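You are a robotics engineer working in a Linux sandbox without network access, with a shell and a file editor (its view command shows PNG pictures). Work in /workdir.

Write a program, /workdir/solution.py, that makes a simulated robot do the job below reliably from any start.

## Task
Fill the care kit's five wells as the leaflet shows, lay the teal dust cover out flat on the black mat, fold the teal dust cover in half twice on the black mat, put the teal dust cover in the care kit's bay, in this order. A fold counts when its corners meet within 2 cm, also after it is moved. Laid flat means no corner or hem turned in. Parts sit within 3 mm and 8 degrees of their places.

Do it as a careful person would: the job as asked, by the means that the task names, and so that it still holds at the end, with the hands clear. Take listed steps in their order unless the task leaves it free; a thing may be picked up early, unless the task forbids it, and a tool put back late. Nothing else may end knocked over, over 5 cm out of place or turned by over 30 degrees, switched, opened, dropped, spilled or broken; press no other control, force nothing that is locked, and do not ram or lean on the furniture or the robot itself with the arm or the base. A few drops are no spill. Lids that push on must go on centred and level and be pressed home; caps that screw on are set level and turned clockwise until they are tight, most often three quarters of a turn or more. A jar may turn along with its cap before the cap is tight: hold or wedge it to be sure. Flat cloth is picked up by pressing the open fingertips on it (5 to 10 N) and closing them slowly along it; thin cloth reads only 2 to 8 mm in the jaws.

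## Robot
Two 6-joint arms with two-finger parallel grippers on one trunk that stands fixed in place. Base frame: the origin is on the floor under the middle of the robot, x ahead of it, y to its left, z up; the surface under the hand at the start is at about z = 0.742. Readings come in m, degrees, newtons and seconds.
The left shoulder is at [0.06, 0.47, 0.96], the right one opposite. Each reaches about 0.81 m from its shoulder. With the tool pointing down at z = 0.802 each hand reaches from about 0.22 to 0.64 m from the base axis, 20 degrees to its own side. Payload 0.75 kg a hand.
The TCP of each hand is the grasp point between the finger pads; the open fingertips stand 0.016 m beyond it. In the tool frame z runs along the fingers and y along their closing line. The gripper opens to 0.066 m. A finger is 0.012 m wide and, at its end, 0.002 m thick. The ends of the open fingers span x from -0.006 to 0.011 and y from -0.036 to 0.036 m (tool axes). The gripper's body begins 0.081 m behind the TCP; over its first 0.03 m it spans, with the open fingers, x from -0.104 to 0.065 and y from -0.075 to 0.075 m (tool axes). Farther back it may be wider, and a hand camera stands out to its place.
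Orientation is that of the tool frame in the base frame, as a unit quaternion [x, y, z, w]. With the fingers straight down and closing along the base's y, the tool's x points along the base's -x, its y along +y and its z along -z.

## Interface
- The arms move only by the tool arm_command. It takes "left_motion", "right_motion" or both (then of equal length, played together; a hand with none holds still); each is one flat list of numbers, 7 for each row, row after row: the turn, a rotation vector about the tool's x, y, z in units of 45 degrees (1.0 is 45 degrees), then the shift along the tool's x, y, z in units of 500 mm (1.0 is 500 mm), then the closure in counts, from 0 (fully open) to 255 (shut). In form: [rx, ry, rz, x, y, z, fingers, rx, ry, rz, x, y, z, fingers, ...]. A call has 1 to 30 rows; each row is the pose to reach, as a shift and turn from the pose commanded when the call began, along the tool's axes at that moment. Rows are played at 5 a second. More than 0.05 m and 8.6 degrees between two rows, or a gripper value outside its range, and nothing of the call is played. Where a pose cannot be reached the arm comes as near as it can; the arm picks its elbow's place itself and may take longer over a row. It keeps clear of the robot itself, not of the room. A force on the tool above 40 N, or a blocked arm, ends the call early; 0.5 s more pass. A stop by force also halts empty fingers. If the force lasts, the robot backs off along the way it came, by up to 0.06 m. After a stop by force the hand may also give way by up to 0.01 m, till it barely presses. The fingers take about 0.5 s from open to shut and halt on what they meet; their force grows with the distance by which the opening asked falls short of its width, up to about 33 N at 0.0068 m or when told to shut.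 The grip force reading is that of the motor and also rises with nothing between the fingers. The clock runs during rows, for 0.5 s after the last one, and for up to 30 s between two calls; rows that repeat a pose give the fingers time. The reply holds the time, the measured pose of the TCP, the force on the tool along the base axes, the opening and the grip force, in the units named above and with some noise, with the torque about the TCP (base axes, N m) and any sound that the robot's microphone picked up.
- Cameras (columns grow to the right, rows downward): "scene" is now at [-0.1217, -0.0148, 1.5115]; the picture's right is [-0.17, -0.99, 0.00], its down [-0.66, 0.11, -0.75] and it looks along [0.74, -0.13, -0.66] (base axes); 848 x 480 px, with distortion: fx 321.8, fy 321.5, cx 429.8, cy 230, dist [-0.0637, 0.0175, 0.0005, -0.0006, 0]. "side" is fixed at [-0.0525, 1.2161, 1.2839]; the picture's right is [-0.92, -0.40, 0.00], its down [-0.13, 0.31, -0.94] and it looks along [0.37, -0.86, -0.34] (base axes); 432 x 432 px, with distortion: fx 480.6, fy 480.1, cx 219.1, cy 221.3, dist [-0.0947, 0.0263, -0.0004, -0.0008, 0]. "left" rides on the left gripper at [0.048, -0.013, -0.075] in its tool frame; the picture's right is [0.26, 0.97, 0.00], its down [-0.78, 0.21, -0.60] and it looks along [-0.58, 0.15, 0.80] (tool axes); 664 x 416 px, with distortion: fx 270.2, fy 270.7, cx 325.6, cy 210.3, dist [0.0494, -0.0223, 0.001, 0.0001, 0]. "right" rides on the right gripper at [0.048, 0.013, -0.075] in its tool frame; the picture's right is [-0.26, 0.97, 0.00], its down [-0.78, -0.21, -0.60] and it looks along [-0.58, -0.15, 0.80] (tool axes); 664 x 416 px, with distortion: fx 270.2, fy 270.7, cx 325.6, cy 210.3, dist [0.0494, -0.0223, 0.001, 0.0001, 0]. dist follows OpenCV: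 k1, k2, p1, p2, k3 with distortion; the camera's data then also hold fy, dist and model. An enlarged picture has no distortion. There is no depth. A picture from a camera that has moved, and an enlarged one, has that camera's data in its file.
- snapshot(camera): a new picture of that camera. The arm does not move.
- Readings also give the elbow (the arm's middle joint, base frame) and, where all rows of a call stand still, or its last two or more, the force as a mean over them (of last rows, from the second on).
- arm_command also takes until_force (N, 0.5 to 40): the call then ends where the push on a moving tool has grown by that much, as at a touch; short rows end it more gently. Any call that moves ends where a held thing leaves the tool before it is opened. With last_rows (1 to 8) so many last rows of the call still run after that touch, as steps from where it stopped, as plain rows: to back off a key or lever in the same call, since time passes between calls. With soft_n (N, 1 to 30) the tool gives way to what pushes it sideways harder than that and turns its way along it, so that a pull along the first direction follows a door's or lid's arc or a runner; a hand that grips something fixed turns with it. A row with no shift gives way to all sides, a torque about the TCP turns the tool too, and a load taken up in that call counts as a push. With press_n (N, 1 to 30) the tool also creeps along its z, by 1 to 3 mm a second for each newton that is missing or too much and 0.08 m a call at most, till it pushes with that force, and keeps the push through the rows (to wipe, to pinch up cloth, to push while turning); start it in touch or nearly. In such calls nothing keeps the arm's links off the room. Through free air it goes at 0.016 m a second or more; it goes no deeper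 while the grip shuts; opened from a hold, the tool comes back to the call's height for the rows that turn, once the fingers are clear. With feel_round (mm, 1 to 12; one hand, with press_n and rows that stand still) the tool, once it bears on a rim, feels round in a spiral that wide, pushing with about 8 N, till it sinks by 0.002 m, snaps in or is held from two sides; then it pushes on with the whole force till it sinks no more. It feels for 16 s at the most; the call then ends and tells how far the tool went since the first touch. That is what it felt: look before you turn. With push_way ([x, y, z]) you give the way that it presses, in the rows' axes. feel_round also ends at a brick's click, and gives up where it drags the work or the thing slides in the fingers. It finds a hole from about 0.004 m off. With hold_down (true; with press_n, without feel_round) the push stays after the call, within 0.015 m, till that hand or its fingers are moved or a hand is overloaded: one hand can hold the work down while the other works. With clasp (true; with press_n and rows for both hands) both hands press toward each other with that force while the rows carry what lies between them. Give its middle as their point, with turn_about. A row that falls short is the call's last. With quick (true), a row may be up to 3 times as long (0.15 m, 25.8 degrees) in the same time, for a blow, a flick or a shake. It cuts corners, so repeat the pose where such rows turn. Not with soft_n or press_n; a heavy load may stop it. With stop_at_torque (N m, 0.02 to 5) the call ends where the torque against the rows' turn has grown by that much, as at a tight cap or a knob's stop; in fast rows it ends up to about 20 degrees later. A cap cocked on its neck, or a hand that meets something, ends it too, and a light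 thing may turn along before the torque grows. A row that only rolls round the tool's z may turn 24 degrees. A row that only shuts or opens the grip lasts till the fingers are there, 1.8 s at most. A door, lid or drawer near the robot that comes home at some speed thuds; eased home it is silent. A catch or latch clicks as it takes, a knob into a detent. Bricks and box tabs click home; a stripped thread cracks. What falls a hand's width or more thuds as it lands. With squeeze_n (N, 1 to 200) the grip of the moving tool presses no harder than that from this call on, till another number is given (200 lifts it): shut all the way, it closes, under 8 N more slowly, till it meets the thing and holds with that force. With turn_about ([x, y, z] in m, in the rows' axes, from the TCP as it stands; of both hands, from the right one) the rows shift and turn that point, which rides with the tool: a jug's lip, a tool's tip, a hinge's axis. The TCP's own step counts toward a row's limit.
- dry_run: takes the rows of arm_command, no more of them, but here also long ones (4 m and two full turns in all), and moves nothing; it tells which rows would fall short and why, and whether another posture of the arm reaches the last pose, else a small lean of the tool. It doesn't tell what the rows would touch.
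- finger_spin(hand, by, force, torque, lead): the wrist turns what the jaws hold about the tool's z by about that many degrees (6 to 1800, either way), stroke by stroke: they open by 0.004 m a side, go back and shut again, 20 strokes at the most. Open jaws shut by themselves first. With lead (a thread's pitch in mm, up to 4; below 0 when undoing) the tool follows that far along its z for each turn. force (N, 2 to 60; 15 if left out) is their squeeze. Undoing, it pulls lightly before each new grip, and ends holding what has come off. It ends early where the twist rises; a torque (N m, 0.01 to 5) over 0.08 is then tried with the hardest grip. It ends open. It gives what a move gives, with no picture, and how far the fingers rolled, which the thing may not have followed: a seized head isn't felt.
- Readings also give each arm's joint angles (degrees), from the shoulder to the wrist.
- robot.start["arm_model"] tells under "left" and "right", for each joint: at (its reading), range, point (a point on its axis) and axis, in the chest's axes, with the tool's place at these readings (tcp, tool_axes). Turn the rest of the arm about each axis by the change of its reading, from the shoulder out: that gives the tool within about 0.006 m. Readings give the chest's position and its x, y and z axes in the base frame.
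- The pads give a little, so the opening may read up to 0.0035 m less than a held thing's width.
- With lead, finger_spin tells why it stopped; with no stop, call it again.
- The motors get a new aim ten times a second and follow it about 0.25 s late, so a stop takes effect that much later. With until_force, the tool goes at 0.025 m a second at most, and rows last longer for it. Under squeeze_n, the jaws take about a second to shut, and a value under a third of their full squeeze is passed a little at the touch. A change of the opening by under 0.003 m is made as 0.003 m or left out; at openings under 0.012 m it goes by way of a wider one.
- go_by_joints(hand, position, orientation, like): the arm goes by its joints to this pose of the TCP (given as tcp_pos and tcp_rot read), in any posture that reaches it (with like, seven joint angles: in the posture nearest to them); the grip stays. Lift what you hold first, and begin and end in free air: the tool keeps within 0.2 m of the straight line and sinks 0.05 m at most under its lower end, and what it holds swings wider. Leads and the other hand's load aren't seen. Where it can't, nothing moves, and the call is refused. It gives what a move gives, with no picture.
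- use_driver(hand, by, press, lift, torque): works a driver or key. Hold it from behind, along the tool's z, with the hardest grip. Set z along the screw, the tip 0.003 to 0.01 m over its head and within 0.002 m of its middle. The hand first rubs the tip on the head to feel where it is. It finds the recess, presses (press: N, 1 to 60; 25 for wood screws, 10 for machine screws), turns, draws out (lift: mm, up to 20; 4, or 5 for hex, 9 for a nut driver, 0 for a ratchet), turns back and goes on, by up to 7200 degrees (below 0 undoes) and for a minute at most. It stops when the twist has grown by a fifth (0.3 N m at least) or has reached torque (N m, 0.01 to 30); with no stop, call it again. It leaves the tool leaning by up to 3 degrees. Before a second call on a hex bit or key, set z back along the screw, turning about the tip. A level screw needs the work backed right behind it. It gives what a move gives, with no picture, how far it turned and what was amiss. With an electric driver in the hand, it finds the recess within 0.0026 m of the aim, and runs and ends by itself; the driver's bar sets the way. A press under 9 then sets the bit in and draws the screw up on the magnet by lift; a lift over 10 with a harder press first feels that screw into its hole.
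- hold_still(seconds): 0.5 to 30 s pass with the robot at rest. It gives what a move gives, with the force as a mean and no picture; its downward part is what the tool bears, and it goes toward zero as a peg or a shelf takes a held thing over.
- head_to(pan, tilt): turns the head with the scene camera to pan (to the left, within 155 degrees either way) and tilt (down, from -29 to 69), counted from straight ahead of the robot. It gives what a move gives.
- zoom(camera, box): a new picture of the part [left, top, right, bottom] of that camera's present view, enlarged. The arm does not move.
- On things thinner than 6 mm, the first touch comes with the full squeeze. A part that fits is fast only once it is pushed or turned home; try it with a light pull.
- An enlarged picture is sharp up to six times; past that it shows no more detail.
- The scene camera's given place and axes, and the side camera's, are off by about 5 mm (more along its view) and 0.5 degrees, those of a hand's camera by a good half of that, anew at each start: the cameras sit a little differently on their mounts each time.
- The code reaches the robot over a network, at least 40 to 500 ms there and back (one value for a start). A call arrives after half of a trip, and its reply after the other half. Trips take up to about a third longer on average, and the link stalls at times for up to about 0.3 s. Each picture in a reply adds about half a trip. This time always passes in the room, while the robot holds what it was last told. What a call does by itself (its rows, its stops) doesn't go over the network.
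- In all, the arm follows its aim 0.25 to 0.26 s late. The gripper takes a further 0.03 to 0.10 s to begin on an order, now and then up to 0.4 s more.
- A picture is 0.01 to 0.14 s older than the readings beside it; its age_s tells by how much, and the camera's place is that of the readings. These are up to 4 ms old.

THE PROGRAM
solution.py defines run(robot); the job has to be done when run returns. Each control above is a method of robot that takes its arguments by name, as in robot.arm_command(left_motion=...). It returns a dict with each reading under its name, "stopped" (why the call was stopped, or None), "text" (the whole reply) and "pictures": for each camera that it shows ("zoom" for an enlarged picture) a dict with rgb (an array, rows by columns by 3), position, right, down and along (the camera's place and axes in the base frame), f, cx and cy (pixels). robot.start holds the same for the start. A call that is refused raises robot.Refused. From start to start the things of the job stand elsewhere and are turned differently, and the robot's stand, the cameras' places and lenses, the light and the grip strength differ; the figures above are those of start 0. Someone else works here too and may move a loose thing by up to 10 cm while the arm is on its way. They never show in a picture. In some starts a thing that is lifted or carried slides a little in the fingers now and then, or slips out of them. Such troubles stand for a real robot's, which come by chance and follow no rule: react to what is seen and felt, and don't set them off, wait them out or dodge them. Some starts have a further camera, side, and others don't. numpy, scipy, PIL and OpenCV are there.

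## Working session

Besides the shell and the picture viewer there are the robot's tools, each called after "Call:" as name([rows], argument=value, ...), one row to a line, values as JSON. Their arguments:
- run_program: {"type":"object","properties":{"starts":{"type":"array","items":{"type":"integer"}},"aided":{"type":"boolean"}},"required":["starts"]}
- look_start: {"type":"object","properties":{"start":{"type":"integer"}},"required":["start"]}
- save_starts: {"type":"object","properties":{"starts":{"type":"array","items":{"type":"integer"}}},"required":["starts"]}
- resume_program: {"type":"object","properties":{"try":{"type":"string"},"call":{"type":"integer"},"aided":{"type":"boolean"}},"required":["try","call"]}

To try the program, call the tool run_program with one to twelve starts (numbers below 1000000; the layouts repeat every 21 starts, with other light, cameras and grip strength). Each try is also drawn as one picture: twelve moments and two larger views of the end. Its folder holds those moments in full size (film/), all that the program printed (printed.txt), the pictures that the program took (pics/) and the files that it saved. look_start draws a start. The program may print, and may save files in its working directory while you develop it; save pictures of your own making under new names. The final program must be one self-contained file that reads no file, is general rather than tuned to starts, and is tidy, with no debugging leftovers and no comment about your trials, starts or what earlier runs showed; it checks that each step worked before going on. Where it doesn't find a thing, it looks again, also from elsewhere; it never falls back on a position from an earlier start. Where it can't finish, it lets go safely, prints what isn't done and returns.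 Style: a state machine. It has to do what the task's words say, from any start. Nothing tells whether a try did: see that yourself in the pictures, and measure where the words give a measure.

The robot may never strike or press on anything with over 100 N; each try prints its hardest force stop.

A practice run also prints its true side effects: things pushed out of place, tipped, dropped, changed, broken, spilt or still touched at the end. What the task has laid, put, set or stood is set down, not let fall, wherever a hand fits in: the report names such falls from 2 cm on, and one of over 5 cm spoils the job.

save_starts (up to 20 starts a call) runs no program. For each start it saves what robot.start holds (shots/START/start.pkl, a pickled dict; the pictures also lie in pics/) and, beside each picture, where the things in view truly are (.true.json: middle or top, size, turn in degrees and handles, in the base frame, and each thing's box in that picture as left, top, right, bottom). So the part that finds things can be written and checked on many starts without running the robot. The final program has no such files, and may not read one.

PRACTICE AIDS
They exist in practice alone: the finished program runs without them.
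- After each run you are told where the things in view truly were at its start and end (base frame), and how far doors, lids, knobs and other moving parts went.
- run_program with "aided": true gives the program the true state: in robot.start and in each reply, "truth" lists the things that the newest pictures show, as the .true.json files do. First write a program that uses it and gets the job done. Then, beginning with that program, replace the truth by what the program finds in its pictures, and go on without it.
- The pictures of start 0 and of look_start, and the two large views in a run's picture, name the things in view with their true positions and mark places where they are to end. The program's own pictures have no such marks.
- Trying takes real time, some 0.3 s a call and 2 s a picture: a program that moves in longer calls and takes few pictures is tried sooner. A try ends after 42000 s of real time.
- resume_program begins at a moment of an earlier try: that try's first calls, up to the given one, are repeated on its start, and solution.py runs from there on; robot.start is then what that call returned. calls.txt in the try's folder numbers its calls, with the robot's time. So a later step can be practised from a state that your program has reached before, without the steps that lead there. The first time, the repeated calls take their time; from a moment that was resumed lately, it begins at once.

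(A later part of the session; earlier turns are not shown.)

```bash
cd /workdir/dev; cat p7_pinch.py p7_stroke.py
```

```text
# ---------------------------------------------------------------- handling the cloth

STIFFNESS = np.array([340.0, 340.0, 340.0, 100.0, 100.0, 100.0])  # N m a radian, for each joint
PRESS = 7.0
LAYER = 0.002
DECK = Block((0.0, 0.0), 0.895, half=(0.157, 0.8))  # the robot's own


class Slip(Trouble):
    """What a hand held has left it."""


class Pinch:
    """Where and how a hand pinches cloth.

    layers counts the cloth under the finger on the tool's -y and +y side; still is the side (-1 or 1) whose
    finger stays put while the other sweeps, or 0 if both move.
    """

    def __init__(self, point, azimuth, tilt, opening, layers, still=0, cost=0.0):
        self.point, self.azimuth, self.tilt, self.opening = np.array(point[:2], float), azimuth, tilt, opening
        self.layers, self.still, self.cost = layers, still, cost
        self.base = MAT_Z

    def pose(self, rise=0.0, opening=None):
        """The tool's pose once the jaws have closed to this opening."""
        opening = max(self.opening if opening is None else opening, 2 * LAYER * max(*self.layers, 1))
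        low, high = (max(LAYER * count - 0.001, 0.0006) for count in self.layers)
        bank = float(np.clip((high - low) / opening, -0.12, 0.12))
        centre = self.point + self.still * way(self.azimuth + 90) * (self.opening - opening) / 2
        level = (low + high) / 2 + self.still * (high - low - bank * opening) / 2
        level += 0.005 * abs(math.sin(math.radians(self.tilt)))
        return tip_pose(at(centre, self.base + level + rise), attitude(self.azimuth, self.tilt, math.degrees(bank)))

    def shut(self):
        """Where the fingers meet."""
        return self.point + self.still * way(self.azimuth + 90) * self.opening / 2


def azimuth_of(axes):
    return heading(axes[:, 1]) - 90


def upright(arm, tip, azimuth):
    """The pose with the fingers' ends at tip, as upright as the reach and as near the azimuth as the wrist allows."""
    bearing = arm.bearing(tip)
    return leaned(arm, np.asarray(tip, float), attitude(bearing + np.clip(wrap(azimuth - bearing), -120, 120)))


def pinch_options(arm, point, jaw_way, opening, layers, still, blocks, cost=0.0):
    """The ways, best first, in which the arm can pinch with jaws that close along jaw_way."""
    options = []
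    for flip in (1, -1):
        azimuth = jaw_way - 90 * flip
        swing = wrap(azimuth - arm.bearing(point))
        for tilt in (-40, -34, -28, -20, -10, 0, 10, 20, 28, 34, 40) if abs(swing) < 165 else ():
            plan = Pinch(point, azimuth, tilt, opening, layers[::flip], still * flip)
            stretch = [arm.stretch(*plan.pose(0.0, width)) for width in (opening, 0.0)]
            plan.cost = cost + (tilt / 25) ** 2 + (swing / 80) ** 2 + max(0, max(stretch) - 0.57) * 80
            if min(stretch) > 0.24 and max(stretch) < 0.588:
                options.append(plan)
    for plan in sorted(options, key=lambda plan: plan.cost):
        if hand_gap(plan.pose(), opening, blocks) > 0.005:
            q = arm.posture(*plan.pose())
            if q is not None and abs(q[5]) < 2.88 and q[4] > 0.3 and forearm_gap(arm, q, blocks) > 0.01:
                yield plan


def plan_pinch(arm, outline, spot, jaw_way, blocks, weight, facing):
    """The best way for this arm to pinch the cloth at the spot, with jaws closing about along jaw_way; or None.

    If facing is a point, the hand's azimuth has to be toward it.
    """
    plans = []
    for off in sorted(range(-60, 61, 10), key=abs):
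        cost = weight * (off / 20) ** 2
        if all(cost < plan.cost for plan in plans):
            point, opening = outline.bite(spot, jaw_way + off, 0.056)
            layers = (outline.inside(point + np.outer([-1, 1], way(jaw_way + off)) * opening / 2) > 0).astype(int)
            options = pinch_options(arm, point, jaw_way + off, opening, layers, layers[1] - layers[0], blocks, cost)
            plans += itertools.islice((plan for plan in options
                                       if facing is None or way(plan.azimuth) @ unit(facing[:2] - spot) > -0.1), 1)
    return min(plans, key=lambda plan: plan.cost, default=None)


def plan_tip_pinch(arm, outline, tip, blocks, facing=None):
    """A pinch astride a pointed tip, or across the edge of a blunt one."""
    pointed = tip.angle < 118
    spot = tip.point + tip.inward * (0.022 if tip.angle < 85 else 0.016)
    return plan_pinch(arm, outline, spot, heading(tip.inward) + 90 * pointed, blocks, 1.0 if pointed else 0.3, facing)


def holds(arm):
    return arm.grip > 250 and arm.opening > 0.0003


def pressed(rig, postures, openings, forces):
    """Rows that follow the postures while the jaws change and the fingertips press down with these forces."""
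    tracks = {}
    for name, track in postures.items():
        tracks[name] = rig.aims(name, track, openings.get(name))
        for row, q, force in zip(tracks[name], track[1:], np.linspace(*forces, len(track))[1:]):
            pos, _, points, ways = rig[name].chain(q)
            row[:6] -= force * Arm.jacobian(pos, points, ways)[2] / STIFFNESS
    return tracks


def touch_down(rig, poses, force):
    """Lowers the fingertips to these poses and presses; returns the postures at which they touch."""
    descent = rig.trace({name: [pose] for name, pose in poses.items()}, 0.035, 36)
    tracks = pressed(rig, descent, {}, (0.0, 0.0))
    for name, track in tracks.items():
        pos, _, points, ways = rig[name].chain(descent[name][-1])
        track.append(track[-1] - np.r_[force * Arm.jacobian(pos, points, ways)[2] / STIFFNESS, 0])
    rig.send(tracks)
    return {name: track[-1] for name, track in descent.items()}


def pinch(rig, plans, blocks):
    """Presses the open fingertips down, closes them slowly and lifts a little; returns the hands that hold cloth."""
    travel(rig, {name: plan.pose(0.035) for name, plan in plans.items()}, blocks,
           {name: plan.opening for name, plan in plans.items()})
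    return pinch_here(rig, plans)


def pinch_here(rig, plans):
    hook("hover", rig, plans)
    postures = {name: [q] for name, q in touch_down(rig, {name: plan.pose() for name, plan in plans.items()}, PRESS).items()}
    hook("down", rig, plans)
    for share in np.linspace(1, 0, 17)[1:]:
        for name, plan in plans.items():
            q = rig[name].solve(*plan.pose(0.0, share * plan.opening), postures[name][-1])
            postures[name].append(postures[name][-1] if q is None else q)
    tracks = pressed(rig, postures, dict.fromkeys(plans, 0.0), (PRESS, 0.7 * PRESS))
    while tracks and not rig.send(tracks):
        done = max(int(min(np.interp(-rig[name].opening, [-plan.opening, 0], [0, 16]) for name, plan in plans.items())),
                   20 - len(next(iter(tracks.values()))))
        tracks = {name: track[done - 16:] for name, track in tracks.items()} if done < 16 else None
    hook("shut", rig, plans)
    rig.jaws(plans, 0.0)
    for _ in range(3):
        if rig.move({name: [plan.pose(0.035, 0.0)] for name, plan in plans.items()}, speed=0.05, opening=0.0):
            break
    hook("lift", rig, plans)
    return [name for name in plans if holds(rig[name])]


def carry_along(rig, postures, holders=None):
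    """Moves hands, of which these or all hold something, and goes on after a stop as long as they still hold it."""
    for _ in range(4):
        arrived = rig.follow(postures)
        if not all(holds(rig[name]) for name in holders or postures):
            raise Slip("the load slipped out of the fingers")
        if arrived:
            return
        done = int(np.argmin(sum(length(np.array(track) - rig[name].q) for name, track in postures.items())))
        postures = {name: [rig[name].q] + track[min(done + 1, len(track) - 1):] for name, track in postures.items()}
    raise Trouble(f"the hand keeps being stopped: {rig.stopped}")


def carry(rig, paths, speed=0.13):
    carry_along(rig, rig.trace(paths, speed, 36))


def held_path(rig, pinches, steps):
    """Poses that carry what these pinches hold, taut and as one piece, through steps of (place, rise, turn)."""
    poses = {name: plan.pose(0.0, 0.0) for name, plan in pinches.items()}
    tips = {name: pos + axes @ TIP for name, (pos, axes) in poses.items()}
    middle, paths = np.mean(list(tips.values()), 0), {}
    for name, (_, axes) in poses.items():
        offset = tips[name] - middle + 0.0013 * unit(tips[name] - middle)
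        turns = [rot(UP * math.radians(turn)) for *_, turn in steps]
        paths[name] = [leaned(rig[name], at(place, middle[2] + rise) + turn @ offset, turn @ axes, 0.585)
                       for (place, rise, _), turn in zip(steps, turns)]
    return paths


def let_go(rig, aways, opening=0.03):
    """Opens the jaws, each toward the given direction while its other finger stays put, and lifts them clear."""
    starts = {}
    for name, away in aways.items():
        axes = rig[name].pose[1]
        shift = axes[:, 1] * float(np.clip(3 * (at(away, 0.0) @ axes[:, 1]), -1, 1)) * opening / 2
        starts[name] = rig[name].tip + at(shift, max(shift[2], 0.0) + 0.001), axes
    rig.move({name: [leaned(rig[name], tip, axes, 0.588)] for name, (tip, axes) in starts.items()}, 0.02, opening=opening)
    rig.move({name: [leaned(rig[name], tip + at(aways[name] * out, up), axes, 0.588) for out, up in ((0.004, 0.025), (0.01, 0.06))]
              for name, (tip, axes) in starts.items()}, speed=0.08, opening=opening)


def flat_axes(side, direction, dip, roll=0.0):
    """Tool axes for a flat grip from the left or the right: one finger above the other, pointing down by dip."""
    return attitude(side * direction, 90 - dip) @ rot([0, 0, -side * math.radians(90 + roll)])


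def flat_pose(tip, axes, opening):
    """The pose that puts the end of the lower finger at tip."""
    return tip_pose(tip + axes[:, 1] * np.sign(axes[2, 1]) * opening / 2, axes)


def draw_out(rig, names, opening=0.018):
    """Opens leaning jaws above their lower fingers, and draws them back from the cloth."""
    paths = {}
    for name in names:
        tip, axes = rig[name].tip, rig[name].pose[1]
        tip = tip + axes[:, 1] * np.clip(3 * axes[2, 1], -1, 1) * opening / 2
        paths[name] = [leaned(rig[name], tip - back * axes[:, 2], axes, 0.588) for back in (0.0, 0.07)]
    rig.move({name: path[:1] for name, path in paths.items()}, 0.02, opening=opening)
    rig.move({name: path[1:] for name, path in paths.items()}, 0.06)


def pointing_in(arm, tip, dip, roll):
    """The pose at tip in which the fingers point across to the other side, as far as the reach allows."""
    for direction in range(-90, -44, 2):
        axes = flat_axes(SIDE[arm.name], direction, dip, roll)
        if arm.stretch(*tip_pose(tip, axes)) < 0.58:
            break
    return leaned(arm, np.asarray(tip), axes, 0.582)


class Stroke:
    """One finger pins the layers down, by bite inside a corner, while the other sweeps along the way out to its tip."""

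    def __init__(self, arm, corner, out, bite, layers, steepest, still, tilt):
        self.arm, self.corner, self.out, self.bite = arm, corner, out, bite
        self.steepest, self.still, self.tilt = math.radians(steepest), still, tilt
        self.pin, self.pile = corner - bite * out, min(LAYER * layers, 0.007)
        self.azimuth, self.widest = heading(out) + 90 * still, min(bite + 0.011, 0.062)

    def pose(self, opening, sweeping=0.0, rise=0.0):
        """The pose at this opening, with the sweeping finger so high above the mat, or as near to that as it comes."""
        bank = float(np.clip(math.atan2(self.pile - sweeping, max(opening, 0.004)), -self.steepest, self.steepest))
        height = self.pile - opening * math.sin(bank) / 2 + 0.002 * abs(math.sin(bank))
        height += 0.005 * abs(math.sin(math.radians(self.tilt))) + rise
        return tip_pose(at(self.pin + self.out * opening * math.cos(bank) / 2, MAT_Z + height),
                        attitude(self.azimuth, self.tilt, self.still * math.degrees(bank)))

    def carried(self, spot, height, turn):
        """The pose with the shut fingers at this spot, turned by so much and as upright as the reach allows."""
        return leaned(self.arm, at(spot, MAT_Z + height), attitude(self.azimuth + turn), 0.58)


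def plan_stroke(rig, name, corner, out, bite, layers, blocks, onward=None):
    """The best stroke for this hand at the corner; onward gives the poses that it must then be able to go through."""
    arm, options, bank = rig[name], [], min(6 * layers, 24)
    for off, share, still, tilt in itertools.product(range(-32, 33, 8), (1, 0.75, 0.5), (1, -1), range(-48, 49, 4)):
        stroke = Stroke(arm, corner, way(heading(out) + off), bite, layers, share * bank, still, tilt)
        swing = wrap(stroke.azimuth - arm.bearing(corner))
        if abs(swing) < 165 and arm.stretch(*stroke.pose(0.0)) < 0.588:
            poses = [stroke.pose(opening) for opening in (stroke.widest, 0.015, 0.0)]
            stretch = max(arm.stretch(*pose) for pose in poses)
            cost = (off / 14) ** 2 + 4 * (1 - share) + (tilt / 25) ** 2 + (swing / 80) ** 2 + 80 * max(stretch - 0.57, 0)
            options += [(cost, stroke, poses)] * bool(stretch < 0.588)
    for bend, (_, stroke, poses) in itertools.product((0.5, 0.3), sorted(options, key=lambda option: option[0])):
        if any(hand_gap(pose, opening, blocks) < 0.004 or least_gap([DECK], pose[0] + BODY_POINTS @ pose[1].T) < 0.02
               for pose, opening in zip(poses, (stroke.widest, 0.015, 0.0))):
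            continue
        postures = [arm.posture(*pose) for pose in poses]
        if all(q is not None and abs(q[5]) < 2.88 and q[4] > bend and forearm_gap(arm, q, blocks) > 0.01 for q in postures):
            try:
                if onward is not None:
                    rig.trace({name: onward(stroke)}, 0.2, 60, {name: postures[-1]})
                return stroke
            except Trouble:
                continue
    raise Trouble(f"the {name} hand cannot work at the corner at {np.round(corner, 3)}")


def play_strokes(rig, strokes, keys):
    """Takes the hands through keys of (rows to get there, share of the widest opening, the sweeping finger's
    height over the pinning one or None for on the mat, height of both, force)."""
    tracks, shares = {}, []
    for name, stroke in strokes.items():
        arm, postures = rig[name], [rig[name].q]
        marks = np.array([(share, 0.0 if over is None else stroke.pile + over, *rest) for _, share, over, *rest in keys])
        steps = np.vstack([np.linspace(a, b, key[0] + 1)[1:] for a, b, key in zip(marks, marks[1:], keys[1:])])
        for share, sweeping, rise, _ in steps:
            q = arm.solve(*stroke.pose(share * stroke.widest, sweeping, rise), postures[-1])
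            postures.append(postures[-1] if q is None else q)
        tracks[name], shares = rig.aims(name, postures), steps[:, 0]
        for row, q, (share, _, _, force) in zip(tracks[name], postures[1:], steps):
            pos, _, points, ways = arm.chain(q)
            row[:6] -= force * Arm.jacobian(pos, points, ways)[2] / STIFFNESS
            row[6] = counts(share * stroke.widest)
    done = 0
    while done < len(shares) and not rig.send({name: track[done:] for name, track in tracks.items()}):
        reached = np.mean([rig[name].opening / stroke.widest for name, stroke in strokes.items()])
        done = max(done + 3, int(np.argmin(abs(shares - reached))))


def scoop(rig, stroke, blocks, least):
    """Sweeps the jaws shut along the mat until they hold cloth of at least this thickness; False if they never do."""
    name, strokes = stroke.arm.name, {stroke.arm.name: stroke}
    travel(rig, {name: stroke.pose(stroke.widest, 0.0, 0.03)}, blocks, stroke.widest)
    play_strokes(rig, strokes, [(0, 1, None, 0.03, 0), (5, 1, None, 0, 0), (1, 1, None, 0, PRESS)])
    for _ in range(3):
        hook("stroke", rig, strokes, "down")
        play_strokes(rig, strokes, [(0, 1, None, 0, PRESS), (14, 0, None, 0, 0.7 * PRESS)])
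        rig.jaws([name], 0.0)
        hook("stroke", rig, strokes, "shut")
        if stroke.arm.opening > least:
            return True
        play_strokes(rig, strokes, [(0, 0, 0, 0, 3), (6, 1, 0.008, 0, 4), (2, 1, None, 0, PRESS)])
    return False


def iron(rig, strokes, blocks):
    """Pins the cloth with shut fingers and opens them, so that one strokes the corner out flat."""
    travel(rig, {name: stroke.pose(0.0, stroke.pile, 0.04) for name, stroke in strokes.items()}, blocks, 0.0, 0.8)
    play_strokes(rig, strokes, [(0, 0, 0, 0.04, 0), (5, 0, 0, 0, 0), (1, 0, 0, 0, PRESS)])
    play_strokes(rig, strokes, [(0, 0, 0, 0, PRESS), (3, 0.3, 0.003, 0, PRESS), (7, 1, 0.003, 0, PRESS)])
    rig.move({name: [stroke.pose(stroke.widest, stroke.pile, 0.045)] for name, stroke in strokes.items()}, 0.08)
    hook("stroke", rig, strokes, "ironed")
```

```bash
cd /workdir/dev; sed -n 1,75p p8a_items.py; cat hooksx.py exp47.py
```

```text
# ---------------------------------------------------------------- the job

STRIP_TURN = 18.0  # the strip lies so far off the x axis that only its near corners overhang the table
STRIP_ASIDE, OVERHANG, FAR_INSET = 0.1, 0.03, 0.026
# Laying the strip: how far the crease has still to go, and its height.
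DRAPE = ((0.2, 0.16), (0.19, 0.143), (0.16, 0.127), (0.115, 0.105), (0.065, 0.072), (0.024, 0.034), (0.007, 0.013), (0.0, 0.007))
# Reaching under the overhanging corners: distance along the table's edge, from it, and height.
REACH_UNDER = ((0.055, 0.027, 0.02), (0.055, 0.027, -0.021), (0.0, 0.027, -0.021), (0.0, 0.02, -0.009), (0.0, 0.014, 0.002))
# Turning the strip's near half over: way along the strip, height, and share of the half turn.
RAISING = ((0.01, 0.035, 0.03), (0.015, 0.11, 0.2), (0.002, 0.245, 0.36))
LANDING = ((-0.174, 0.17, 0.55), (-0.124, 0.125, 0.68), (-0.074, 0.078, 0.81), (-0.039, 0.042, 0.92), (-0.018, 0.019, 1.0),
           (0.0, 0.009, 1.0))
# Trailing the packet into the bay: place to the left of the bay's middle, and height.
INTO_BAY = ((0.17, 0.075), (-0.03, 0.075), (-0.07, 0.053), (-0.088, 0.03), (-0.094, 0.013))


class Job:
    def __init__(self, robot):
        self.rig = Rig(robot)
        self.mat = None
        self.blocks = []
        self.holder = None
        self.lays = self.rounds = 0
        self.span = None
        self.cloth = None
        self.missed = []
        self.kit, self.leaflet, self.heap_block = None, [], []
        self.places, self.packed, self.tries = {}, set(), collections.Counter()
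        self.number = self.move = self.load = self.direction = None
        self.turner = self.along = self.out = self.tail = None
        self.ironed = False

    def rest_pose(self, name):
        arm = self.rig[name]
        bearing = SIDE[name] * 30
        return at(arm.shoulder[:2] + 0.28 * way(bearing), 1.06), attitude(bearing)

    def survey(self):
        rig = self.rig
        for name in HANDS:
            rig.jump(name, rig[name].posture(*self.rest_pose(name)))
        for pan, tilt in ((0, 48), (-15, 44), (15, 44), (0, 56)):
            rig.turn_head(pan, tilt)
            mat = find_mat(rig.look("scene"))
            if mat is None:
                continue
            camera = rig.enlarge(at(mat.outline(0.04), MAT_Z))
            fitted = fit_head(camera, mat)
            if fitted is not None:
                true, self.mat = fitted
                rig.head_turn, rig.head_shift = camera.axes.T @ true.axes, (true.pos - camera.pos) @ camera.axes
                rig.head = rig.head.placed(true.axes, true.pos)
                return "calibrate"
        raise Trouble("the black mat is not in sight")

    def calibrate(self):
        rig = self.rig
        for name in HANDS:
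            arm, cameras = rig[name], []
            for attempt in range(3):
                for q, _ in lookouts(arm, self.mat, 10 if attempt == 0 else 6, attempt):
                    rig.jump(name, q)
                    cameras.append(rig.look(name))
                misfit = fit_arm(arm, self.mat, cameras)
                if misfit < 0.5:
                    break
            else:
                raise Trouble(f"the {name} arm could not be calibrated")
            print(f"{name} arm calibrated to {misfit:.2f} px")
            rig.jump(name, arm.posture(*self.rest_pose(name)))
        return "next_item"

    def resting(self, names):
        """The rest poses of those of these hands that are elsewhere."""
_hook=hook
def hook(*a):
    try: hook1(*a)
    except Trouble as e: print('hook',e)
    except Exception:
        import traceback; print(traceback.format_exc())
def seen(job): return job.rig.robot.thing('cover') is not None
def four(job,origin=None,F=None):
    """top near, bottom near, top far, bottom far in the strip's frame"""
    C=mine(job)[job.order]; F=np.array([job.along,job.out]) if F is None else F; o=C[:,:2].mean(0) if origin is None else origin[:2]
    return (np.c_[(C[:,:2]-o)@F.T,C[:,2]-MAT_Z]*1e3).round().astype(int)
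def ws(job): return [round(job.rig[h].opening*1e3,1) for h in (OTHER[job.turner],job.turner)]
def ctx(job): return dict(along=job.along,out=job.out,tail=job.tail,turner=job.turner,mat=(job.mat.centre,job.mat.turn),C=mine(job)[job.order] if seen(job) and hasattr(job,'order') else None)
def hook1(kind,*a):
    job=JOB; rig=job.rig
    if kind=='flat':
        C=mine(job); o=[int(np.argmax(C[:,:2]@v)) for v in ((-1,1),(1,1),(1,-1),(-1,-1))]
        job.order=[o[3],o[2],o[0],o[1]] if job.turner=='left' else [o[0],o[1],o[3],o[2]]
        print('F flat z',((C[job.order,2]-MAT_Z)*1e3).round().astype(int),'sides',(length(C[o]-np.roll(C[o],-1,0))*1e3).round().astype(int))
    elif kind=='ridge':
        _,tag,P=a; m=(rig['left'].tip+rig['right'].tip)/2
        keep(job,rig.enlarge(np.array([m+[dx,dy,dz] for dx in(-.17,.17) for dy in(-.26,.26) for dz in(0,MAT_Z-m[2])])),tag,**ctx(job))
        C=mine(job)[job.order]; T=[rig[h].tip for h in (OTHER[job.turner],job.turner)]; e=unit((T[1]-T[0])[:2]); n=normal_of(e); n=n*np.sign(n[0])
        print('F %-6s'%tag,'across',[round((C[i,:2]-T[i//2][:2])@n*1e3) for i in range(4)],'along',[round((C[i,:2]-T[i//2][:2])@e*1e3) for i in range(4)],'z',((C[:,2]-MAT_Z)*1e3).round().astype(int),ws(job),[(P[h].tilt) for h in (OTHER[job.turner],job.turner)])
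    elif kind=='pairs':
        tag=a[1]
        if tag=='strip': keep(job,rig.enlarge(at([[.2,-.2],[.2,.2],[.72,-.3],[.72,.3]]*np.array([1,.7])+[0,.1*SIDE[job.turner]],MAT_Z)),'strip',**ctx(job))
        else: rig.look('scene')
        R=four(job); print('F %-7s near'%tag,R[0]-R[1],'far',R[2]-R[3],'z',R[:,2],ws(job))
    elif kind=='corner':
        _,cam,tag,near,c=a; keep(job,cam,tag,corner=c,**ctx(job)); print('F %-7s'%tag,four(job,c).tolist(),'-guess',((c-near)@np.array([job.along,job.out]).T*1e3).round())
    elif kind=='eye':
        _,h,tag=a; keep(job,rig.look(h),tag,**ctx(job)); print('F %-7s'%tag,four(job,rig[h].tip)[:2].tolist(),'tip',((rig[h].tip-[job.mat.centre[0]-TABLE_EDGE,0,MAT_Z])*1e3)[::2].round(),ws(job))
    elif kind=='both':
        _,h,tag=a; tip=rig[h].tip
        if tag=='top': pts=np.array([t+[dx,dy,dz] for t in(tip,rig[OTHER[h]].tip) for dx in(-.05,.05) for dy in(-.06,.06) for dz in(-.12,.02)])
        else: pts=np.array([tip+[dx,dy,dz] for dx in(-.08,.08) for dy in(-.1,.1) for dz in(-.02,.03)])
        keep(job,rig.enlarge(pts),tag+'H',**ctx(job)); keep(job,rig.look(h),tag,**ctx(job)); print('F %-7s'%tag,four(job,tip).tolist(),ws(job))
    elif kind=='stack':
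        tag=a[1]
        if tag=='laid': keep(job,rig.look('right'),'laid')
        C=mine(job); c=C.mean(0); F=None if tag=='mat' else np.array([[0,1],[-SIDE[job.turner],0]]); gap=length(C[:,None]-C[None]).max()
        print('F %-7s'%tag,four(job,None,F).tolist(),'GAP %.0f'%(gap*1e3),'' if tag=='mat' else 'from bay %s'%((c[:2]-job.kit.bay)*1e3).round())
        if gap<.08 and tag!='laid':
            keep(job,rig.enlarge(at(c[:2]+[[-.07,-.09],[.05,.09],[-.07,.09],[.05,-.09]],MAT_Z)),'stack'+tag,**ctx(job))
            h=job.turner if tag=='mat' else 'right'; out=unit(job.along+job.out) if tag=='mat' else unit(np.array([-SIDE[job.turner],1.]))
            if tag=='mat': 
                travel(rig,{h:upright(rig[h],at(c[:2]+.02*out,MAT_Z+.07),heading(-out))},job.blocks,FULL_OPENING,.85); keep(job,rig.look(h),'close',**ctx(job)); job.park()
    elif kind=='stroke':
        _,S,tag=a
        for n,s in S.items():
            if tag=='down': print('  STROKE',n,s.corner,'out %.0f az %.0f tilt %d steep %.0f'%(heading(s.out),s.azimuth,s.tilt,np.degrees(s.steepest)))
            if tag=='shut': keep(job,rig.look(n),'scoop'); print('    shut tip',((rig[n].tip-at(s.pin,MAT_Z))*1e3).round(1),'w %.1f'%(rig[n].opening*1e3),four(job).tolist())
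    elif kind=='see':
        _,cam,tag=a; keep(job,cam,tag,**ctx(job)); print('SEE',tag,rig.robot.n,corners_txt(rig.robot),'area',job.cloth and round(job.cloth.area,4))
        if tag=='packet': print('   rect',job.cloth.rectangle())
    else: _hook(kind,*a)
def run(robot):
    global JOB,FAR_INSET,STRIP_ASIDE
    spy,job,rig=quick_setup(robot); JOB=job; PICS.clear()
    V=((.026,.1),(.05,.085)); k=variant('r97')
    job.blocks=dev_blocks(job); clear_items(job); limit=spy.t+600; state='inspect'
    while spy.t<limit and state:
        FAR_INSET,STRIP_ASIDE=V[k%2]; k+=1; print('CYCLE',FAR_INSET)
        if drive(job,state,limit+60,('fold_once',))!='fold_once': return
        state=drive(job,'fold_once',limit+250,('recover','inspect'))
        if state is None:
            job.tail=mine(job)[:,:2].mean(0); state='unfold'
```

```bash
cd /workdir/dev; cat p6_cloth.py; cat devkit.py
```

```text
# ---------------------------------------------------------------- seeing the cloth

CLOTH = np.array([0.30, 0.44])  # along x and y, once it is laid out
STRIP, PACKET = CLOTH / [2, 1], CLOTH / 2
HEM_SPAN, DIAGONAL_SPAN = 0.422, 0.485  # between two pinches, when the cloth is taut
CLOTH_Z = MAT_Z + 0.0012

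Tip = collections.namedtuple("Tip", "point inward angle clutter")


def teal(camera):
    """Mask of the cloth's colour."""
    red, green, blue = cv2.split(cv2.GaussianBlur(camera.rgb.astype(np.float32), (0, 0), 0.8))
    cyan = np.minimum(green, blue)
    return (cyan - red > 0.24 * cyan + 4) & (abs(green - blue) < 0.55 * (np.maximum(green, blue) - red))


def dark_lines(camera, mask):
    """The thin shadows that hems and folds throw on the cloth below them, from 0 to 1."""
    value = cv2.GaussianBlur(np.log(camera.rgb[..., 1:].astype(np.float32).mean(2) + 3), (0, 0), 1.0)
    xx, yy, xy = (cv2.Sobel(value, -1, dx, dy, ksize=3) / 4 for dx, dy in ((2, 0), (0, 2), (1, 1)))
    ridge = (xx + yy) / 2 + np.hypot((xx - yy) / 2, xy)
    within = cv2.erode(mask.astype(np.uint8), np.ones((5, 5), np.uint8)) > 0
    grain = max(float(np.median(ridge[within])), 0.002) if within.any() else 1.0
    return cv2.dilate(np.clip(ridge / (3 * grain) - 1, 0, 1) * within, np.ones((3, 3), np.uint8))


class Outline:
    """The cloth's silhouette and the lines within it, laid onto the mat's plane."""

    def __init__(self, camera, contour, z):
        self.cut_off = bool(((contour < 2) | (contour > camera.size - 3)).any())
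        points = camera.ground(ndimage.gaussian_filter1d(contour, 1.0, axis=0, mode="wrap"), z)[:, :2]
        if cv2.contourArea(points.astype(np.float32), True) < 0:
            points = points[::-1]
        closed = np.vstack([points, points[:1]])
        run = np.r_[0, np.cumsum(length(np.diff(closed, axis=0)))]
        marks = np.arange(0, run[-1], 0.001)
        self.points = np.c_[np.interp(marks, run, closed[:, 0]), np.interp(marks, run, closed[:, 1])]
        self.area = cv2.contourArea(points.astype(np.float32))
        self.grid = Grid(points.min(0) - 0.06, points.max(0) + 0.06, 0.001)
        self.mask = self.grid.fill(points)
        self.centre = self.grid.xy[self.mask].mean(0)
        self.depth = self.grid.cell * (ndimage.distance_transform_edt(self.mask) - ndimage.distance_transform_edt(~self.mask))
        seen = cv2.fillPoly(np.zeros(camera.rgb.shape[:2], np.uint8), [contour.astype(np.int32)], 1)
        self.lines = self.grid.view(camera, z, dark_lines(camera, seen))
        self.tips = self.find_tips()

    def inside(self, xy):
        """How far inside the silhouette these points lie; below zero outside."""
        return self.grid.read(self.depth, xy, -0.06, 1)

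    def find_tips(self):
        """The places where the silhouette comes to a point."""
        def opening_angle(reach):
            ahead, behind = (np.roll(self.points, k, 0) - self.points for k in (-reach, reach))
            angle = np.arctan2((normal_of(ahead) * behind).sum(1), (ahead * behind).sum(1)) % (2 * np.pi)
            return np.degrees(angle), unit(unit(ahead) + unit(behind))

        wide, inward = opening_angle(25)
        angle = 0.6 * wide + 0.4 * opening_angle(8)[0]
        tips = []
        for i in np.flatnonzero((angle == ndimage.minimum_filter1d(angle, 51, mode="wrap")) & (angle < 150)):
            near = self.mask & (length(self.grid.xy - self.points[i]) < 0.035)
            tips.append(Tip(self.points[i], inward[i], angle[i], float(self.lines[near].mean()) if near.any() else 1.0))
        return tips

    def hem_between(self, start, end):
        """The likeliest hem from one point to another: the share of it that shows, and its length."""
        along, offsets = np.linspace(start, end, int(length(end - start) / 0.004)), np.arange(-0.06, 0.0601, 0.002)
        step = length(along[1] - along[0])
        places = along[:, None] + offsets[:, None] * normal_of(unit(end - start))
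        shows = np.maximum(self.grid.read(self.lines, places, 0.0, 1), abs(self.inside(places)) < 0.003)
        moves = np.arange(-2, 3)
        detour = 2 * (np.hypot(1, moves * 0.002 / step) - 1)
        cost, origins = abs(offsets) * 1000, []
        for row in shows[1:]:
            options = np.array([np.roll(np.r_[cost, [1e3] * 2], move)[:-2] for move in moves]) + detour[:, None]
            origins.append(moves[options.argmin(0)])
            cost = options.min(0) + 1 - row
        path = [int(np.argmin(cost + abs(offsets) * 1000))]
        for origin in reversed(origins):
            path.append(path[-1] - origin[path[-1]])
        path = np.array(path[::-1])
        rise = np.diff(ndimage.gaussian_filter1d(offsets[path], 2, mode="nearest"))
        return float(shows[np.arange(len(path)), path].mean()), float(np.hypot(step, rise).sum())

    def long_hems(self):
        """Pairs of tips that look like the ends of a long hem, as (doubt, left tip, right tip), best first."""
        found = []
        for one, two in itertools.combinations([tip for tip in self.tips if tip.angle < 135], 2):
            if CLOTH[1] - 0.09 < length(one.point - two.point) < CLOTH[1] + 0.025:
                share, span = self.hem_between(one.point, two.point)
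                ends = sum(2 * tip.clutter + max(0.0, tip.angle - 100) / 100 for tip in (one, two))
                far_side = (one.point[0] + two.point[0]) / 2 > self.centre[0] + 0.02
                doubt = 4 * (1 - share) + 20 * max(0.0, abs(span - CLOTH[1] + 0.005) - 0.01) + ends + 0.3 * far_side
                found.append((doubt, *sorted((one, two), key=lambda tip: -tip.point[1])))
        return sorted(found, key=lambda hem: hem[0])

    def box(self):
        """Corners of the tightest rectangle: near left, far left, far right, near right."""
        corners = cv2.boxPoints(cv2.minAreaRect(self.points.astype(np.float32))).astype(float)
        return corners[[np.argmax(corners @ way(direction)) for direction in (135, 45, -45, -135)]]

    def rectangle(self):
        """Middle of the tightest rectangle, the direction of its long sides, and its width and length."""
        middle, sides, turn = cv2.minAreaRect(self.points.astype(np.float32))
        return np.array(middle), way(turn if sides[0] > sides[1] else turn + 90), np.sort(sides)

    def edge(self, point, direction):
        """Where the silhouette ends along the direction, near this point."""
        steps = np.arange(-0.05, 0.05, 0.0005)
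        within = steps[self.inside(point + steps[:, None] * direction) > 0]
        if not len(within):
            raise Trouble("the dust cover does not lie as it should")
        return point + direction * within.max()

    def corners(self):
        """The silhouette's outermost points toward the corners of its box."""
        box = self.box()
        outward = unit(box - np.roll(box, 1, 0)) + unit(box - np.roll(box, -1, 0))
        return self.points[np.argmax(self.points @ outward.T, 0)]

    def hem_corners(self):
        """The corners as the hems near them point to them; a curled tip does not mislead here."""
        box = self.box()
        ways = np.stack([unit(box - np.roll(box, turn, 0)) for turn in (1, -1)], 1)
        return np.array([sum(out * (self.edge(corner - 0.055 * other, out) @ out) for out, other in (pair, pair[::-1]))
                         for corner, pair in zip(self.corners(), ways)])

    def outer_corner(self, near, along, out):
        """Where the outermost of the stacked hems meet, near this point; along and out are their outward ways."""
        end = self.edge(near - 0.04 * out, along) @ along
        flank = self.points[(abs(self.points @ along - end + 0.012) < 0.02) & (abs((self.points - near) @ out) < 0.06)]
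        if not len(flank):
            raise Trouble("the dust cover does not lie as it should")
        return along * end + out * (flank @ out).max()

    def tip_at(self, point):
        near = self.grid.xy[self.mask & (length(self.grid.xy - point) < 0.035)]
        return Tip(point, unit(near.mean(0) - point), 360 * len(near) * self.grid.cell ** 2 / (math.pi * 0.035 ** 2), 0.0)

    def bite(self, spot, jaw_way, widest):
        """Middle and opening of jaws that close through the spot: astride the cloth, or else across its nearer edge."""
        steps, direction = np.arange(-0.06, 0.0601, 0.001), way(jaw_way)
        lines = spot + steps[:, None, None] * direction + np.array([[-0.006], [0.0], [0.006]]) * normal_of(direction)
        free = (self.inside(lines) < 0).all(1)
        low, high = max(steps[free & (steps < 0)], default=-0.06), min(steps[free & (steps > 0)], default=0.06)
        if high - low < 0.052:
            return spot + direction * (low + high) / 2, min(high - low + 0.018, 0.064)
        edge, sign = (low, 1) if -low < high else (high, -1)
        return spot + direction * (edge + sign * (widest / 2 - 0.007)), widest


def find_cloth(camera, z=CLOTH_Z):
    mask = cv2.morphologyEx(teal(camera).astype(np.uint8), cv2.MORPH_OPEN, np.ones((2, 2), np.uint8))
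    mask = cv2.morphologyEx(mask, cv2.MORPH_CLOSE, np.ones((3, 3), np.uint8))
    contours = [c[:, 0].astype(float) for c in cv2.findContours(mask, cv2.RETR_EXTERNAL, cv2.CHAIN_APPROX_NONE)[0]
                if len(c) > 20]
    contours = [c for c in contours if (camera.ray(c)[:, 2] < -0.2).all() and camera.ground(c, z)[:, 0].min() < 0.8]
    if not contours:
        return None
    outline = Outline(camera, max(contours, key=lambda c: cv2.contourArea(c.astype(np.float32))), z)
    return outline if outline.area > 0.003 else None

# ================= DEV
import pickle, time, os, json, io, glob
np.set_printoptions(precision=4,suppress=True,linewidth=200)
class Spy:
    def __init__(s,robot): s._r=robot; s.start=robot.start; s.Refused=robot.Refused; s.n=0; s.truth=robot.start.get('truth'); s.t=robot.start.get('t',0); s.last=robot.start
    def __getattr__(s,k):
        f=getattr(s._r,k)
        def g(**kw):
            s.n+=1; r=f(**kw)
            if r.get('truth'): s.truth=r['truth']
            if 't' in r: s.t=r['t']; s.last=r
            if r.get('stopped'): print('   [stopped]',s.n,r['stopped'])
            for line in str(r.get('text','')).split('\n'):
                if 'out of reach' in line and k!='dry_run': print('   [reply]',s.n,line[:200])
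            for key in r:
                if 'short' in key or 'sound' in key or 'hear' in key: print('   [reply]',s.n,key,r[key])
            return r
        return g
    def thing(s,n):
        for t in s.truth or []:
            if n in t['name']: return t
LOG=[]
def keep(job,cam,tag,**kw):
    d=dict(cam.__dict__); d.update(tag=tag,n=job.rig.robot.n,truth=job.rig.robot.truth,poses={h:(*job.rig[h].pose,job.rig[h].opening) for h in HANDS},**kw)
    with open('log.pkl','ab') as f: pickle.dump(d,f)
    return cam
def start_key(robot):
    s=robot.start['pictures']['scene']; return '%.1f_%.1f_%.1f'%(s['f'],s['cx'],s['cy'])
def ckpt(job,**kw):
    rig=job.rig; spy=rig.robot; rig.robot=None; head=rig.head
    if head is not None: rig.head=copy.copy(head); rig.head.rgb=None
    with open('ckpt_%d.pkl'%spy.n,'wb') as f: pickle.dump(dict(key=np.r_[spy.t,spy.last['left_tcp_pos'],spy.last['right_tcp_pos']],n=spy.n,blob=dumps(job),kw=kw),f)
    rig.robot=spy; rig.head=head
class _P(pickle.Pickler):
    def persistent_id(s,o):
        if isinstance(o,type) and globals().get(o.__name__) is o and o.__module__==Job.__module__: return o.__name__
class _U(pickle.Unpickler):
    def persistent_load(s,n): return globals()[n]
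def dumps(o):
    b=io.BytesIO(); _P(b,protocol=2).dump(o); return b.getvalue()
def loads(b): return _U(io.BytesIO(b)).load()
def resumed(robot):
    st=robot.start; key=np.r_[st['t'],st['left_tcp_pos'],st['right_tcp_pos']]; best=None
    for fn in glob.glob('/workdir/runs/*/ckpt_*.pkl'):
        d=pickle.load(open(fn,'rb')); e=abs(d['key']-key)@np.r_[.01,np.ones(6)]
        if best is None or e<best[0]: best=e,fn,d
    print('resumed from',best[:2]); job=loads(best[2]['blob']); spy=Spy(robot); spy.n=best[2]['n']; job.rig.robot=spy; job.rig.note(dict(st,stopped=None)); job.kw=best[2]['kw']
    return spy,job,job.rig
def use_cal(job,fn):
    d=pickle.load(open(fn,'rb')); rig=job.rig
    for h in HANDS: rig[h].fit=d[h]
    job.mat=Mat(*d['mat']); rig.head_turn,rig.head_shift=d['head']; rig.look('scene')
def quick_setup(robot):
    if robot.start['t']>0: return resumed(robot)
    spy=Spy(robot); job=Job(spy); rig=job.rig; fn='/workdir/dev/cache/cal_%s.pkl'%start_key(robot)
    job.survey()
    if os.path.exists(fn): use_cal(job,fn)
    else:
        job.calibrate(); d={h:rig[h].fit for h in HANDS}; d['mat']=(job.mat.centre,job.mat.turn); d['head']=(rig.head_turn,rig.head_shift)
        pickle.dump(d,open('cal_%s.pkl'%start_key(robot),'wb'))
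    return spy,job,rig
def dev_blocks(job):
    c=job.mat.centre; job.kit=Kit([.3285,c[1]-.395],0)
    return [job.kit.block]+[block_of(ITEMS[k],job.kit.seat(k)) for k in range(5)]+(find_leaflet(job.rig.head,job.mat) or [Block(c+[.33,0.03],.85,half=(.1,.25)),Block(c+[.37,0.03],1.01,half=(.08,.25))])
def gaps(job,tag):
    t=job.rig.robot.thing('cover')
    if t is None: return print(tag,'no truth')
    C=np.array(t['own_corners']); D=length(C[:,None]-C[None]); P=length(C[:,None,:2]-C[None,:,:2])
    print('G %-9s n%d t%.0f top %.3f rel %s max %.0f plan %.0f sides %s w %s'%(tag,job.rig.robot.n,job.rig.robot.t,t['top_z'],np.round((C-np.r_[C[:,:2].mean(0),MAT_Z])*1e3).astype(int).tolist(),D.max()*1e3,P.max()*1e3,np.round(length(C-np.roll(C,-1,0))*1e3).astype(int),[round(job.rig[h].opening*1e3,1) for h in HANDS]))
def mine(job):
    """true corners in the program's frame"""
    C=own(job.rig.robot); c=job.mat.centre[1]; c=min((.12,.07,-.08,-.18),key=lambda v:abs(v-c)); return np.c_[job.mat.place(C[:,:2]-[.48,c]),C[:,2]]
def frame(job,tag,origin=None,bay=False):
    if job.rig.robot.thing('cover') is None or job.along is None or tag in('ridge','hanging'): return
    C=mine(job); F=np.array([job.along,job.out]) if not(bay or tag=='laid') else np.array([[0,1],[-SIDE[job.turner],0]])
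    o=C[:,:2].mean(0) if origin is None else origin[:2]; R=np.c_[(C[:,:2]-o)@F.T,C[:,2]-MAT_Z]*1e3
    if tag=='strip':
        i=int(np.argmin(C[:,0])); job.order=[i,i^1,3-(i^1),3-i]
    R=R[getattr(job,'order',[0,1,2,3])]; print('F %-8s'%tag,R.round().astype(int).tolist(),'w',[round(job.rig[h].opening*1e3,1) for h in HANDS])
def own(spy): return np.array(spy.thing('cover')['own_corners'])
def status(rig,h,goal=None,tag=''):
    a=rig[h]; p,R=a.pose
    print('%s n%d t%.1f %s tip'%(tag,rig.robot.n,rig.robot.t,h[0]),a.tip,'' if goal is None else 'err %s %s dq %s'%(((p-goal[0])*1e3).round(1),np.degrees(rotvec(R@goal[1].T)).round(1),np.degrees(a.q-a.solve(*goal,a.q)).round(2)),'F',a.force,'w',a.opening,lean(rig,h))

import builtins
def print(*a,**k):
    with open('out.txt','a') as f: builtins.print(*a,**k,file=f)
def cover(spy):
    t=spy.thing('cover')
    return None if t is None else 'open %.2f top %.3f corners %s'%(t['lies_open'],t['top_z'],t['own_corners'])
_send=Rig.send
def _logged_send(self,tracks,**o):
    ok=_send(self,tracks,**o)
    with open('joints.pkl','ab') as f:
        pickle.dump(dict(n=self.robot.n,ok=ok,moved=list(tracks),**{h:(self[h].aim.copy(),self[h].q.copy(),self[h].force,np.array(self.robot.last[h+'_torque']),self[h].adrift,self[h].jacobian(*[self[h].chain(self[h].q)[i] for i in (0,2,3)]),self[h].load(*[self[h].chain(self[h].q)[i] for i in (0,2,3)])) for h in HANDS}),f)
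    return ok
Rig.send=_logged_send
def variant(tag):
    for k in range(100):
        try: os.mkdir('/workdir/dev/cache/var_%s_%d'%(tag,k)); return k
        except FileExistsError: pass
def lean(rig,h): R=rig[h].pose[1]; return 'bank %.2f tilt %.2f'%(np.degrees(np.arcsin(R[2,1])),np.degrees(np.arcsin(R[2,0])))
def corners_txt(spy):
    t=spy.thing('cover')
    if t is None: return None
    C=np.array(t['own_corners']); return 'open %.2f top %.3f %s sides %s diag %s'%(t['lies_open'],t['top_z'],C.tolist(),length(C-np.roll(C,-1,0)).round(3),length(C[:2]-C[2:]).round(3))
PICS={'hover':False,'down':False,'lift':True}
def item_truth(spy,k):
    t=spy.thing(('tub','bottle','tap tube','gun','vial')[k] if k else 'grease tub'); return t and (t['centre'],t['tilt'])
def in_hand(job):
    t=item_truth(job.rig.robot,job.number); l=job.load
    return t and 'true-believed %s tilt %s believed %.1f'%(((np.array(t[0])-middle_of(l.item,l.place))*1e3).round(0),t[1],np.degrees(np.arccos(min(1,l.place.axis[2]))))
def hook(kind,*a):
    if kind=='kit': job,cam,sh=a; keep(job,cam,'kit'); print('  kit',job.kit.centre,round(job.kit.turn,2),sh.round(2),'true bay',(job.rig.robot.thing('bay') or {}).get('top'))
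    elif kind=='left': keep(a[0],a[1],'left')
    elif kind=='seated' and (length(a[2])>.004 or a[3]<.38): job,k,d,sh=a; print('  seated?',k,(d*1e3).round(1),round(sh,2),item_truth(job.rig.robot,k))
    elif kind=='found':
        job,k,f=a
        if job.places[k].axis[2]<.99 or max(x[0] for x in f)<1.5: print('  found',k,[round(x[0],2) for x in f],job.places[k],item_truth(job.rig.robot,k))
    elif kind=='plan': v=a[0].move; print('  PLAN',a[0].number,v.name,'packs' if v.packs else v.goal,'lean %.0f az %.0f > %.0f'%(np.degrees(np.arccos(min(1,-v.take[2,2]))),azimuth_of(v.take),azimuth_of(v.put)))
    elif kind=='grasp': job,cam,p,q,sh=a; keep(job,cam,'grasp%d%s'%(job.number,job.move.name[0])); print('  hover shift',((q.foot-p.foot)*1e3).round(1),'share %.2f'%sh,q.axis,item_truth(job.rig.robot,job.number))
    elif kind=='at': job,pose=a; print('  at err',((job.load.arm.pose[0]-pose[0])*1e3).round(1),'hold',job.load.foot,job.load.axis)
    elif kind=='over': job,cam=a; keep(job,cam,'over%d%s'%(job.number,job.move.name[0]),load=tuple(job.load.place)); print('  over w %.4f'%job.load.arm.opening,in_hand(job))
    elif kind=='review': l,m,f,sw=a; print('  review match %.2f slide %.1f swing %d'%(m,(f-l.foot)@l.axis*1e3,sw))
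    elif kind in('held','home'):
        job=a[0]; cam=a[1]; keep(job,cam,'%s%d%s'%(kind,job.number,job.move.name[0]),load=tuple(job.load.place)); print('  ',kind,in_hand(job))
    elif kind=='astray': rig,h,q=a; print('  ASTRAY',h,np.degrees(rig[h].q-q).round(1))
    elif kind=='wells': job,k,sh=a; print('  wells',((k.seat(job.number).foot-job.kit.seat(job.number).foot)*1e3).round(1),round(k.turn-job.kit.turn,2),sh.round(2))
    elif kind=='lowered': job,p=a; l=job.load; print('  lowered %.3f err'%p.foot[2],((l.place.foot-p.foot)*1e3).round(1),'tilt',np.degrees(l.place.axis[:2]).round(1),'F',l.arm.force,'w',l.arm.opening)
    elif kind=='felt': print('  FELT',in_hand(a[0]))
    elif kind in('hover','down','shut','lift'):
        rig,P=a
        for h,p in P.items():
            if kind=='hover': print('  PINCH',h,'cost %.2f'%p.cost,p.point,'w %.3f az %.0f tilt %.0f'%(p.opening,p.azimuth,p.tilt),p.layers,p.still)
            else: status(rig,h,None,'  '+kind+' off %s'%((rig[h].pose[0]-p.pose(.035*(kind=='lift'),None if kind=='down' else 0)[0])*1e3).round(1))
            if PICS.get(kind): keep(JOB,rig.look(h),kind+h[0])
    elif kind=='open':
        rig,P=a; print('  opened',corners_txt(rig.robot))
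        for h in P: keep(JOB,rig.look(h),kind+h[0])
    elif kind=='see':
        job,cam,tag=a; keep(job,cam,tag); print('SEE',tag,job.rig.robot.n,corners_txt(job.rig.robot),'area',job.cloth and round(job.cloth.area,4))
        if tag in('strip','rough','packet'): gaps(job,tag); print('   rect',job.cloth.rectangle())
    elif kind=='stage': gaps(a[0],a[1]); frame(a[0],a[1])
    elif kind=='note': print('  ',*a)
    elif kind=='eye':
        job,h,tag=a; keep(job,job.rig.look(h),tag,along=job.along,out=job.out,turner=h,mat=(job.mat.centre,job.mat.turn)); frame(job,tag,job.rig[h].tip)
    elif kind=='both':
        job,h,tag=a; tip=job.rig[h].tip; kw=dict(along=job.along,out=job.out,tail=job.tail,turner=h,mat=(job.mat.centre,job.mat.turn))
        keep(job,job.rig.enlarge(np.array([tip+[dx,dy,dz] for dx in(-.08,.08) for dy in(-.1,.1) for dz in(-.02,.03)])),tag+'H',**kw)
        keep(job,job.rig.look(h),tag,**kw); frame(job,tag,tip)
    elif kind=='corner':
        job,cam,tag,near,c=a; keep(job,cam,tag); F=np.array([job.along,job.out]); print('  corner',tag,'-guess',((c-near)@F.T*1e3).round()); frame(job,tag,c)
    elif kind=='stack':
        job,tag=a; C=mine(job); c=C.mean(0); frame(job,tag,None,tag=='bay')
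        if length(C-c).max()<.06:
            keep(job,job.rig.enlarge(at(c[:2]+[[-.08,-.1],[.06,.1],[-.08,.1],[.06,-.1]],MAT_Z)),'stack'+tag)
            if tag=='bay':
                travel(job.rig,{'right':leaned(job.rig['right'],at(c[:2]+[.035,-.03],MAT_Z+.075),attitude(-45))},job.blocks,FULL_OPENING); keep(job,job.rig.look('right'),'close'); job.park()
    elif kind=='jib':
        job,O,ex,ey=a; F=np.array([at(ex,0),at(unit(ey),0),UP]); O=at(O,MAT_Z)
        print('  JIB tip',(F@(job.rig['right'].tip-O)*1e3).round().astype(int),'corners',((own(job.rig.robot)-O)@F.T*1e3).round().astype(int).tolist())
    elif kind=='half':
        job=a[0]; m=(job.rig['left'].tip+job.rig['right'].tip)/2; keep(job,job.rig.enlarge(np.array([m+[dx,dy,dz] for dx in(-.17,.15) for dy in(-.27,.27) for dz in(0,-.1)])),'half'); gaps(job,'half')
    elif kind=='ridge':
        gaps(a[0],'ridge')
    elif kind=='hanging' and not PICS.get('hanging'): gaps(a[0],'hanging')
    elif kind=='hanging':
        job=a[0]; m=(job.rig['left'].tip+job.rig['right'].tip)/2; d=job.rig['left'].tip-m; d=d+unit(d)*.04; keep(job,job.rig.enlarge(np.array([m+d+[0,0,.02],m-d+[0,0,.02],m+d+[-.02,0,-.19],m-d+[-.02,0,-.19]])),'hanging'); gaps(job,'hanging')
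    elif kind=='hung':
        job=a[0]; y=job.mat.centre[1]; keep(job,job.rig.enlarge(np.array([[.205,y-.28,1.02],[.205,y+.28,1.02],[.205,y,.72]])),'hung'); print('HUNG',corners_txt(job.rig.robot),[job.rig[h].opening for h in HANDS])
    elif kind=='laid':
        job=a[0]; C=mine(job); print('LAID',[(np.round((C[np.argmin(length(C-job.rig[h].tip))]-job.rig[h].tip)*[1,SIDE[h],1]*1e3).tolist(),round(job.rig[h].opening*1e3,1)) for h in HANDS])
    elif kind=='folded':
        job,goals=a
        for h in goals: status(job.rig,h,None,'  folded goal %s'%goals[h]); keep(job,job.rig.look(h),'folded'+h[0])
        print('  ',corners_txt(job.rig.robot))
    elif kind=='bay':
        job=a[0]; x,y=job.kit.bay; keep(job,job.rig.enlarge(at([[x-.25,y-.16],[x-.25,y+.16],[x+.2,y-.16],[x+.2,y+.16]],MAT_Z)),'bay'); print('BAY',corners_txt(job.rig.robot)); gaps(job,'bay')
ITEM_STATES=('next_item','search','plan_item','grasp','deliver','set_down','insert','recover_item')
def drive(job,state,limit,until=()):
    global JOB; JOB=job; spy=job.rig.robot; import traceback; fails=0
    while state and spy.t<limit and state not in until:
        print('== STATE',state,spy.n,'t %.0f'%spy.t); ckpt(job,state=state)
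        try: state=getattr(job,state)()
        except Trouble as e:
            print('SLIP' if isinstance(e,Slip) else 'TROUBLE',e); fails+=1
            state=None if state.startswith('recover') or fails>9 else 'recover_item' if state in ITEM_STATES else 'recover'
        except Exception: print(traceback.format_exc()); break
    print('== END',state,spy.n,spy.t); ckpt(job,state=state); return state
def clear_items(job):
    rig=job.rig; arm=rig['left']; c=job.mat.centre[1]; P=[]
    for k in range(5):
        t=item_truth(rig.robot,k)
        if t and t[0][1]<c+.42: P.append((np.array(t[0][:2]),ITEMS[k].radius))
    path=[]
    for p,r in sorted(P,key=lambda e:-e[0][1]):
        w=ITEMS[0].radius; a=p-[0,r+.018]; b=np.array([np.clip(p[0],.33,.66),c+.45])
        path+=[leaned(arm,at(s,z),attitude(-90,0),.58) for s,z in((a,.87),(a,.752),(b,.752),(b-[0,.02],.87))]
    if not path: return
    try:
        travel(rig,{'left':path[0]},job.blocks,.006)
        for i in range(0,len(path),4):
            if not rig.move({'left':path[i:i+4]},.22): rig.move({'left':[lifted(arm,arm.pose,.9)]})
    except Trouble as e: print('clear',e)
    job.park()
```

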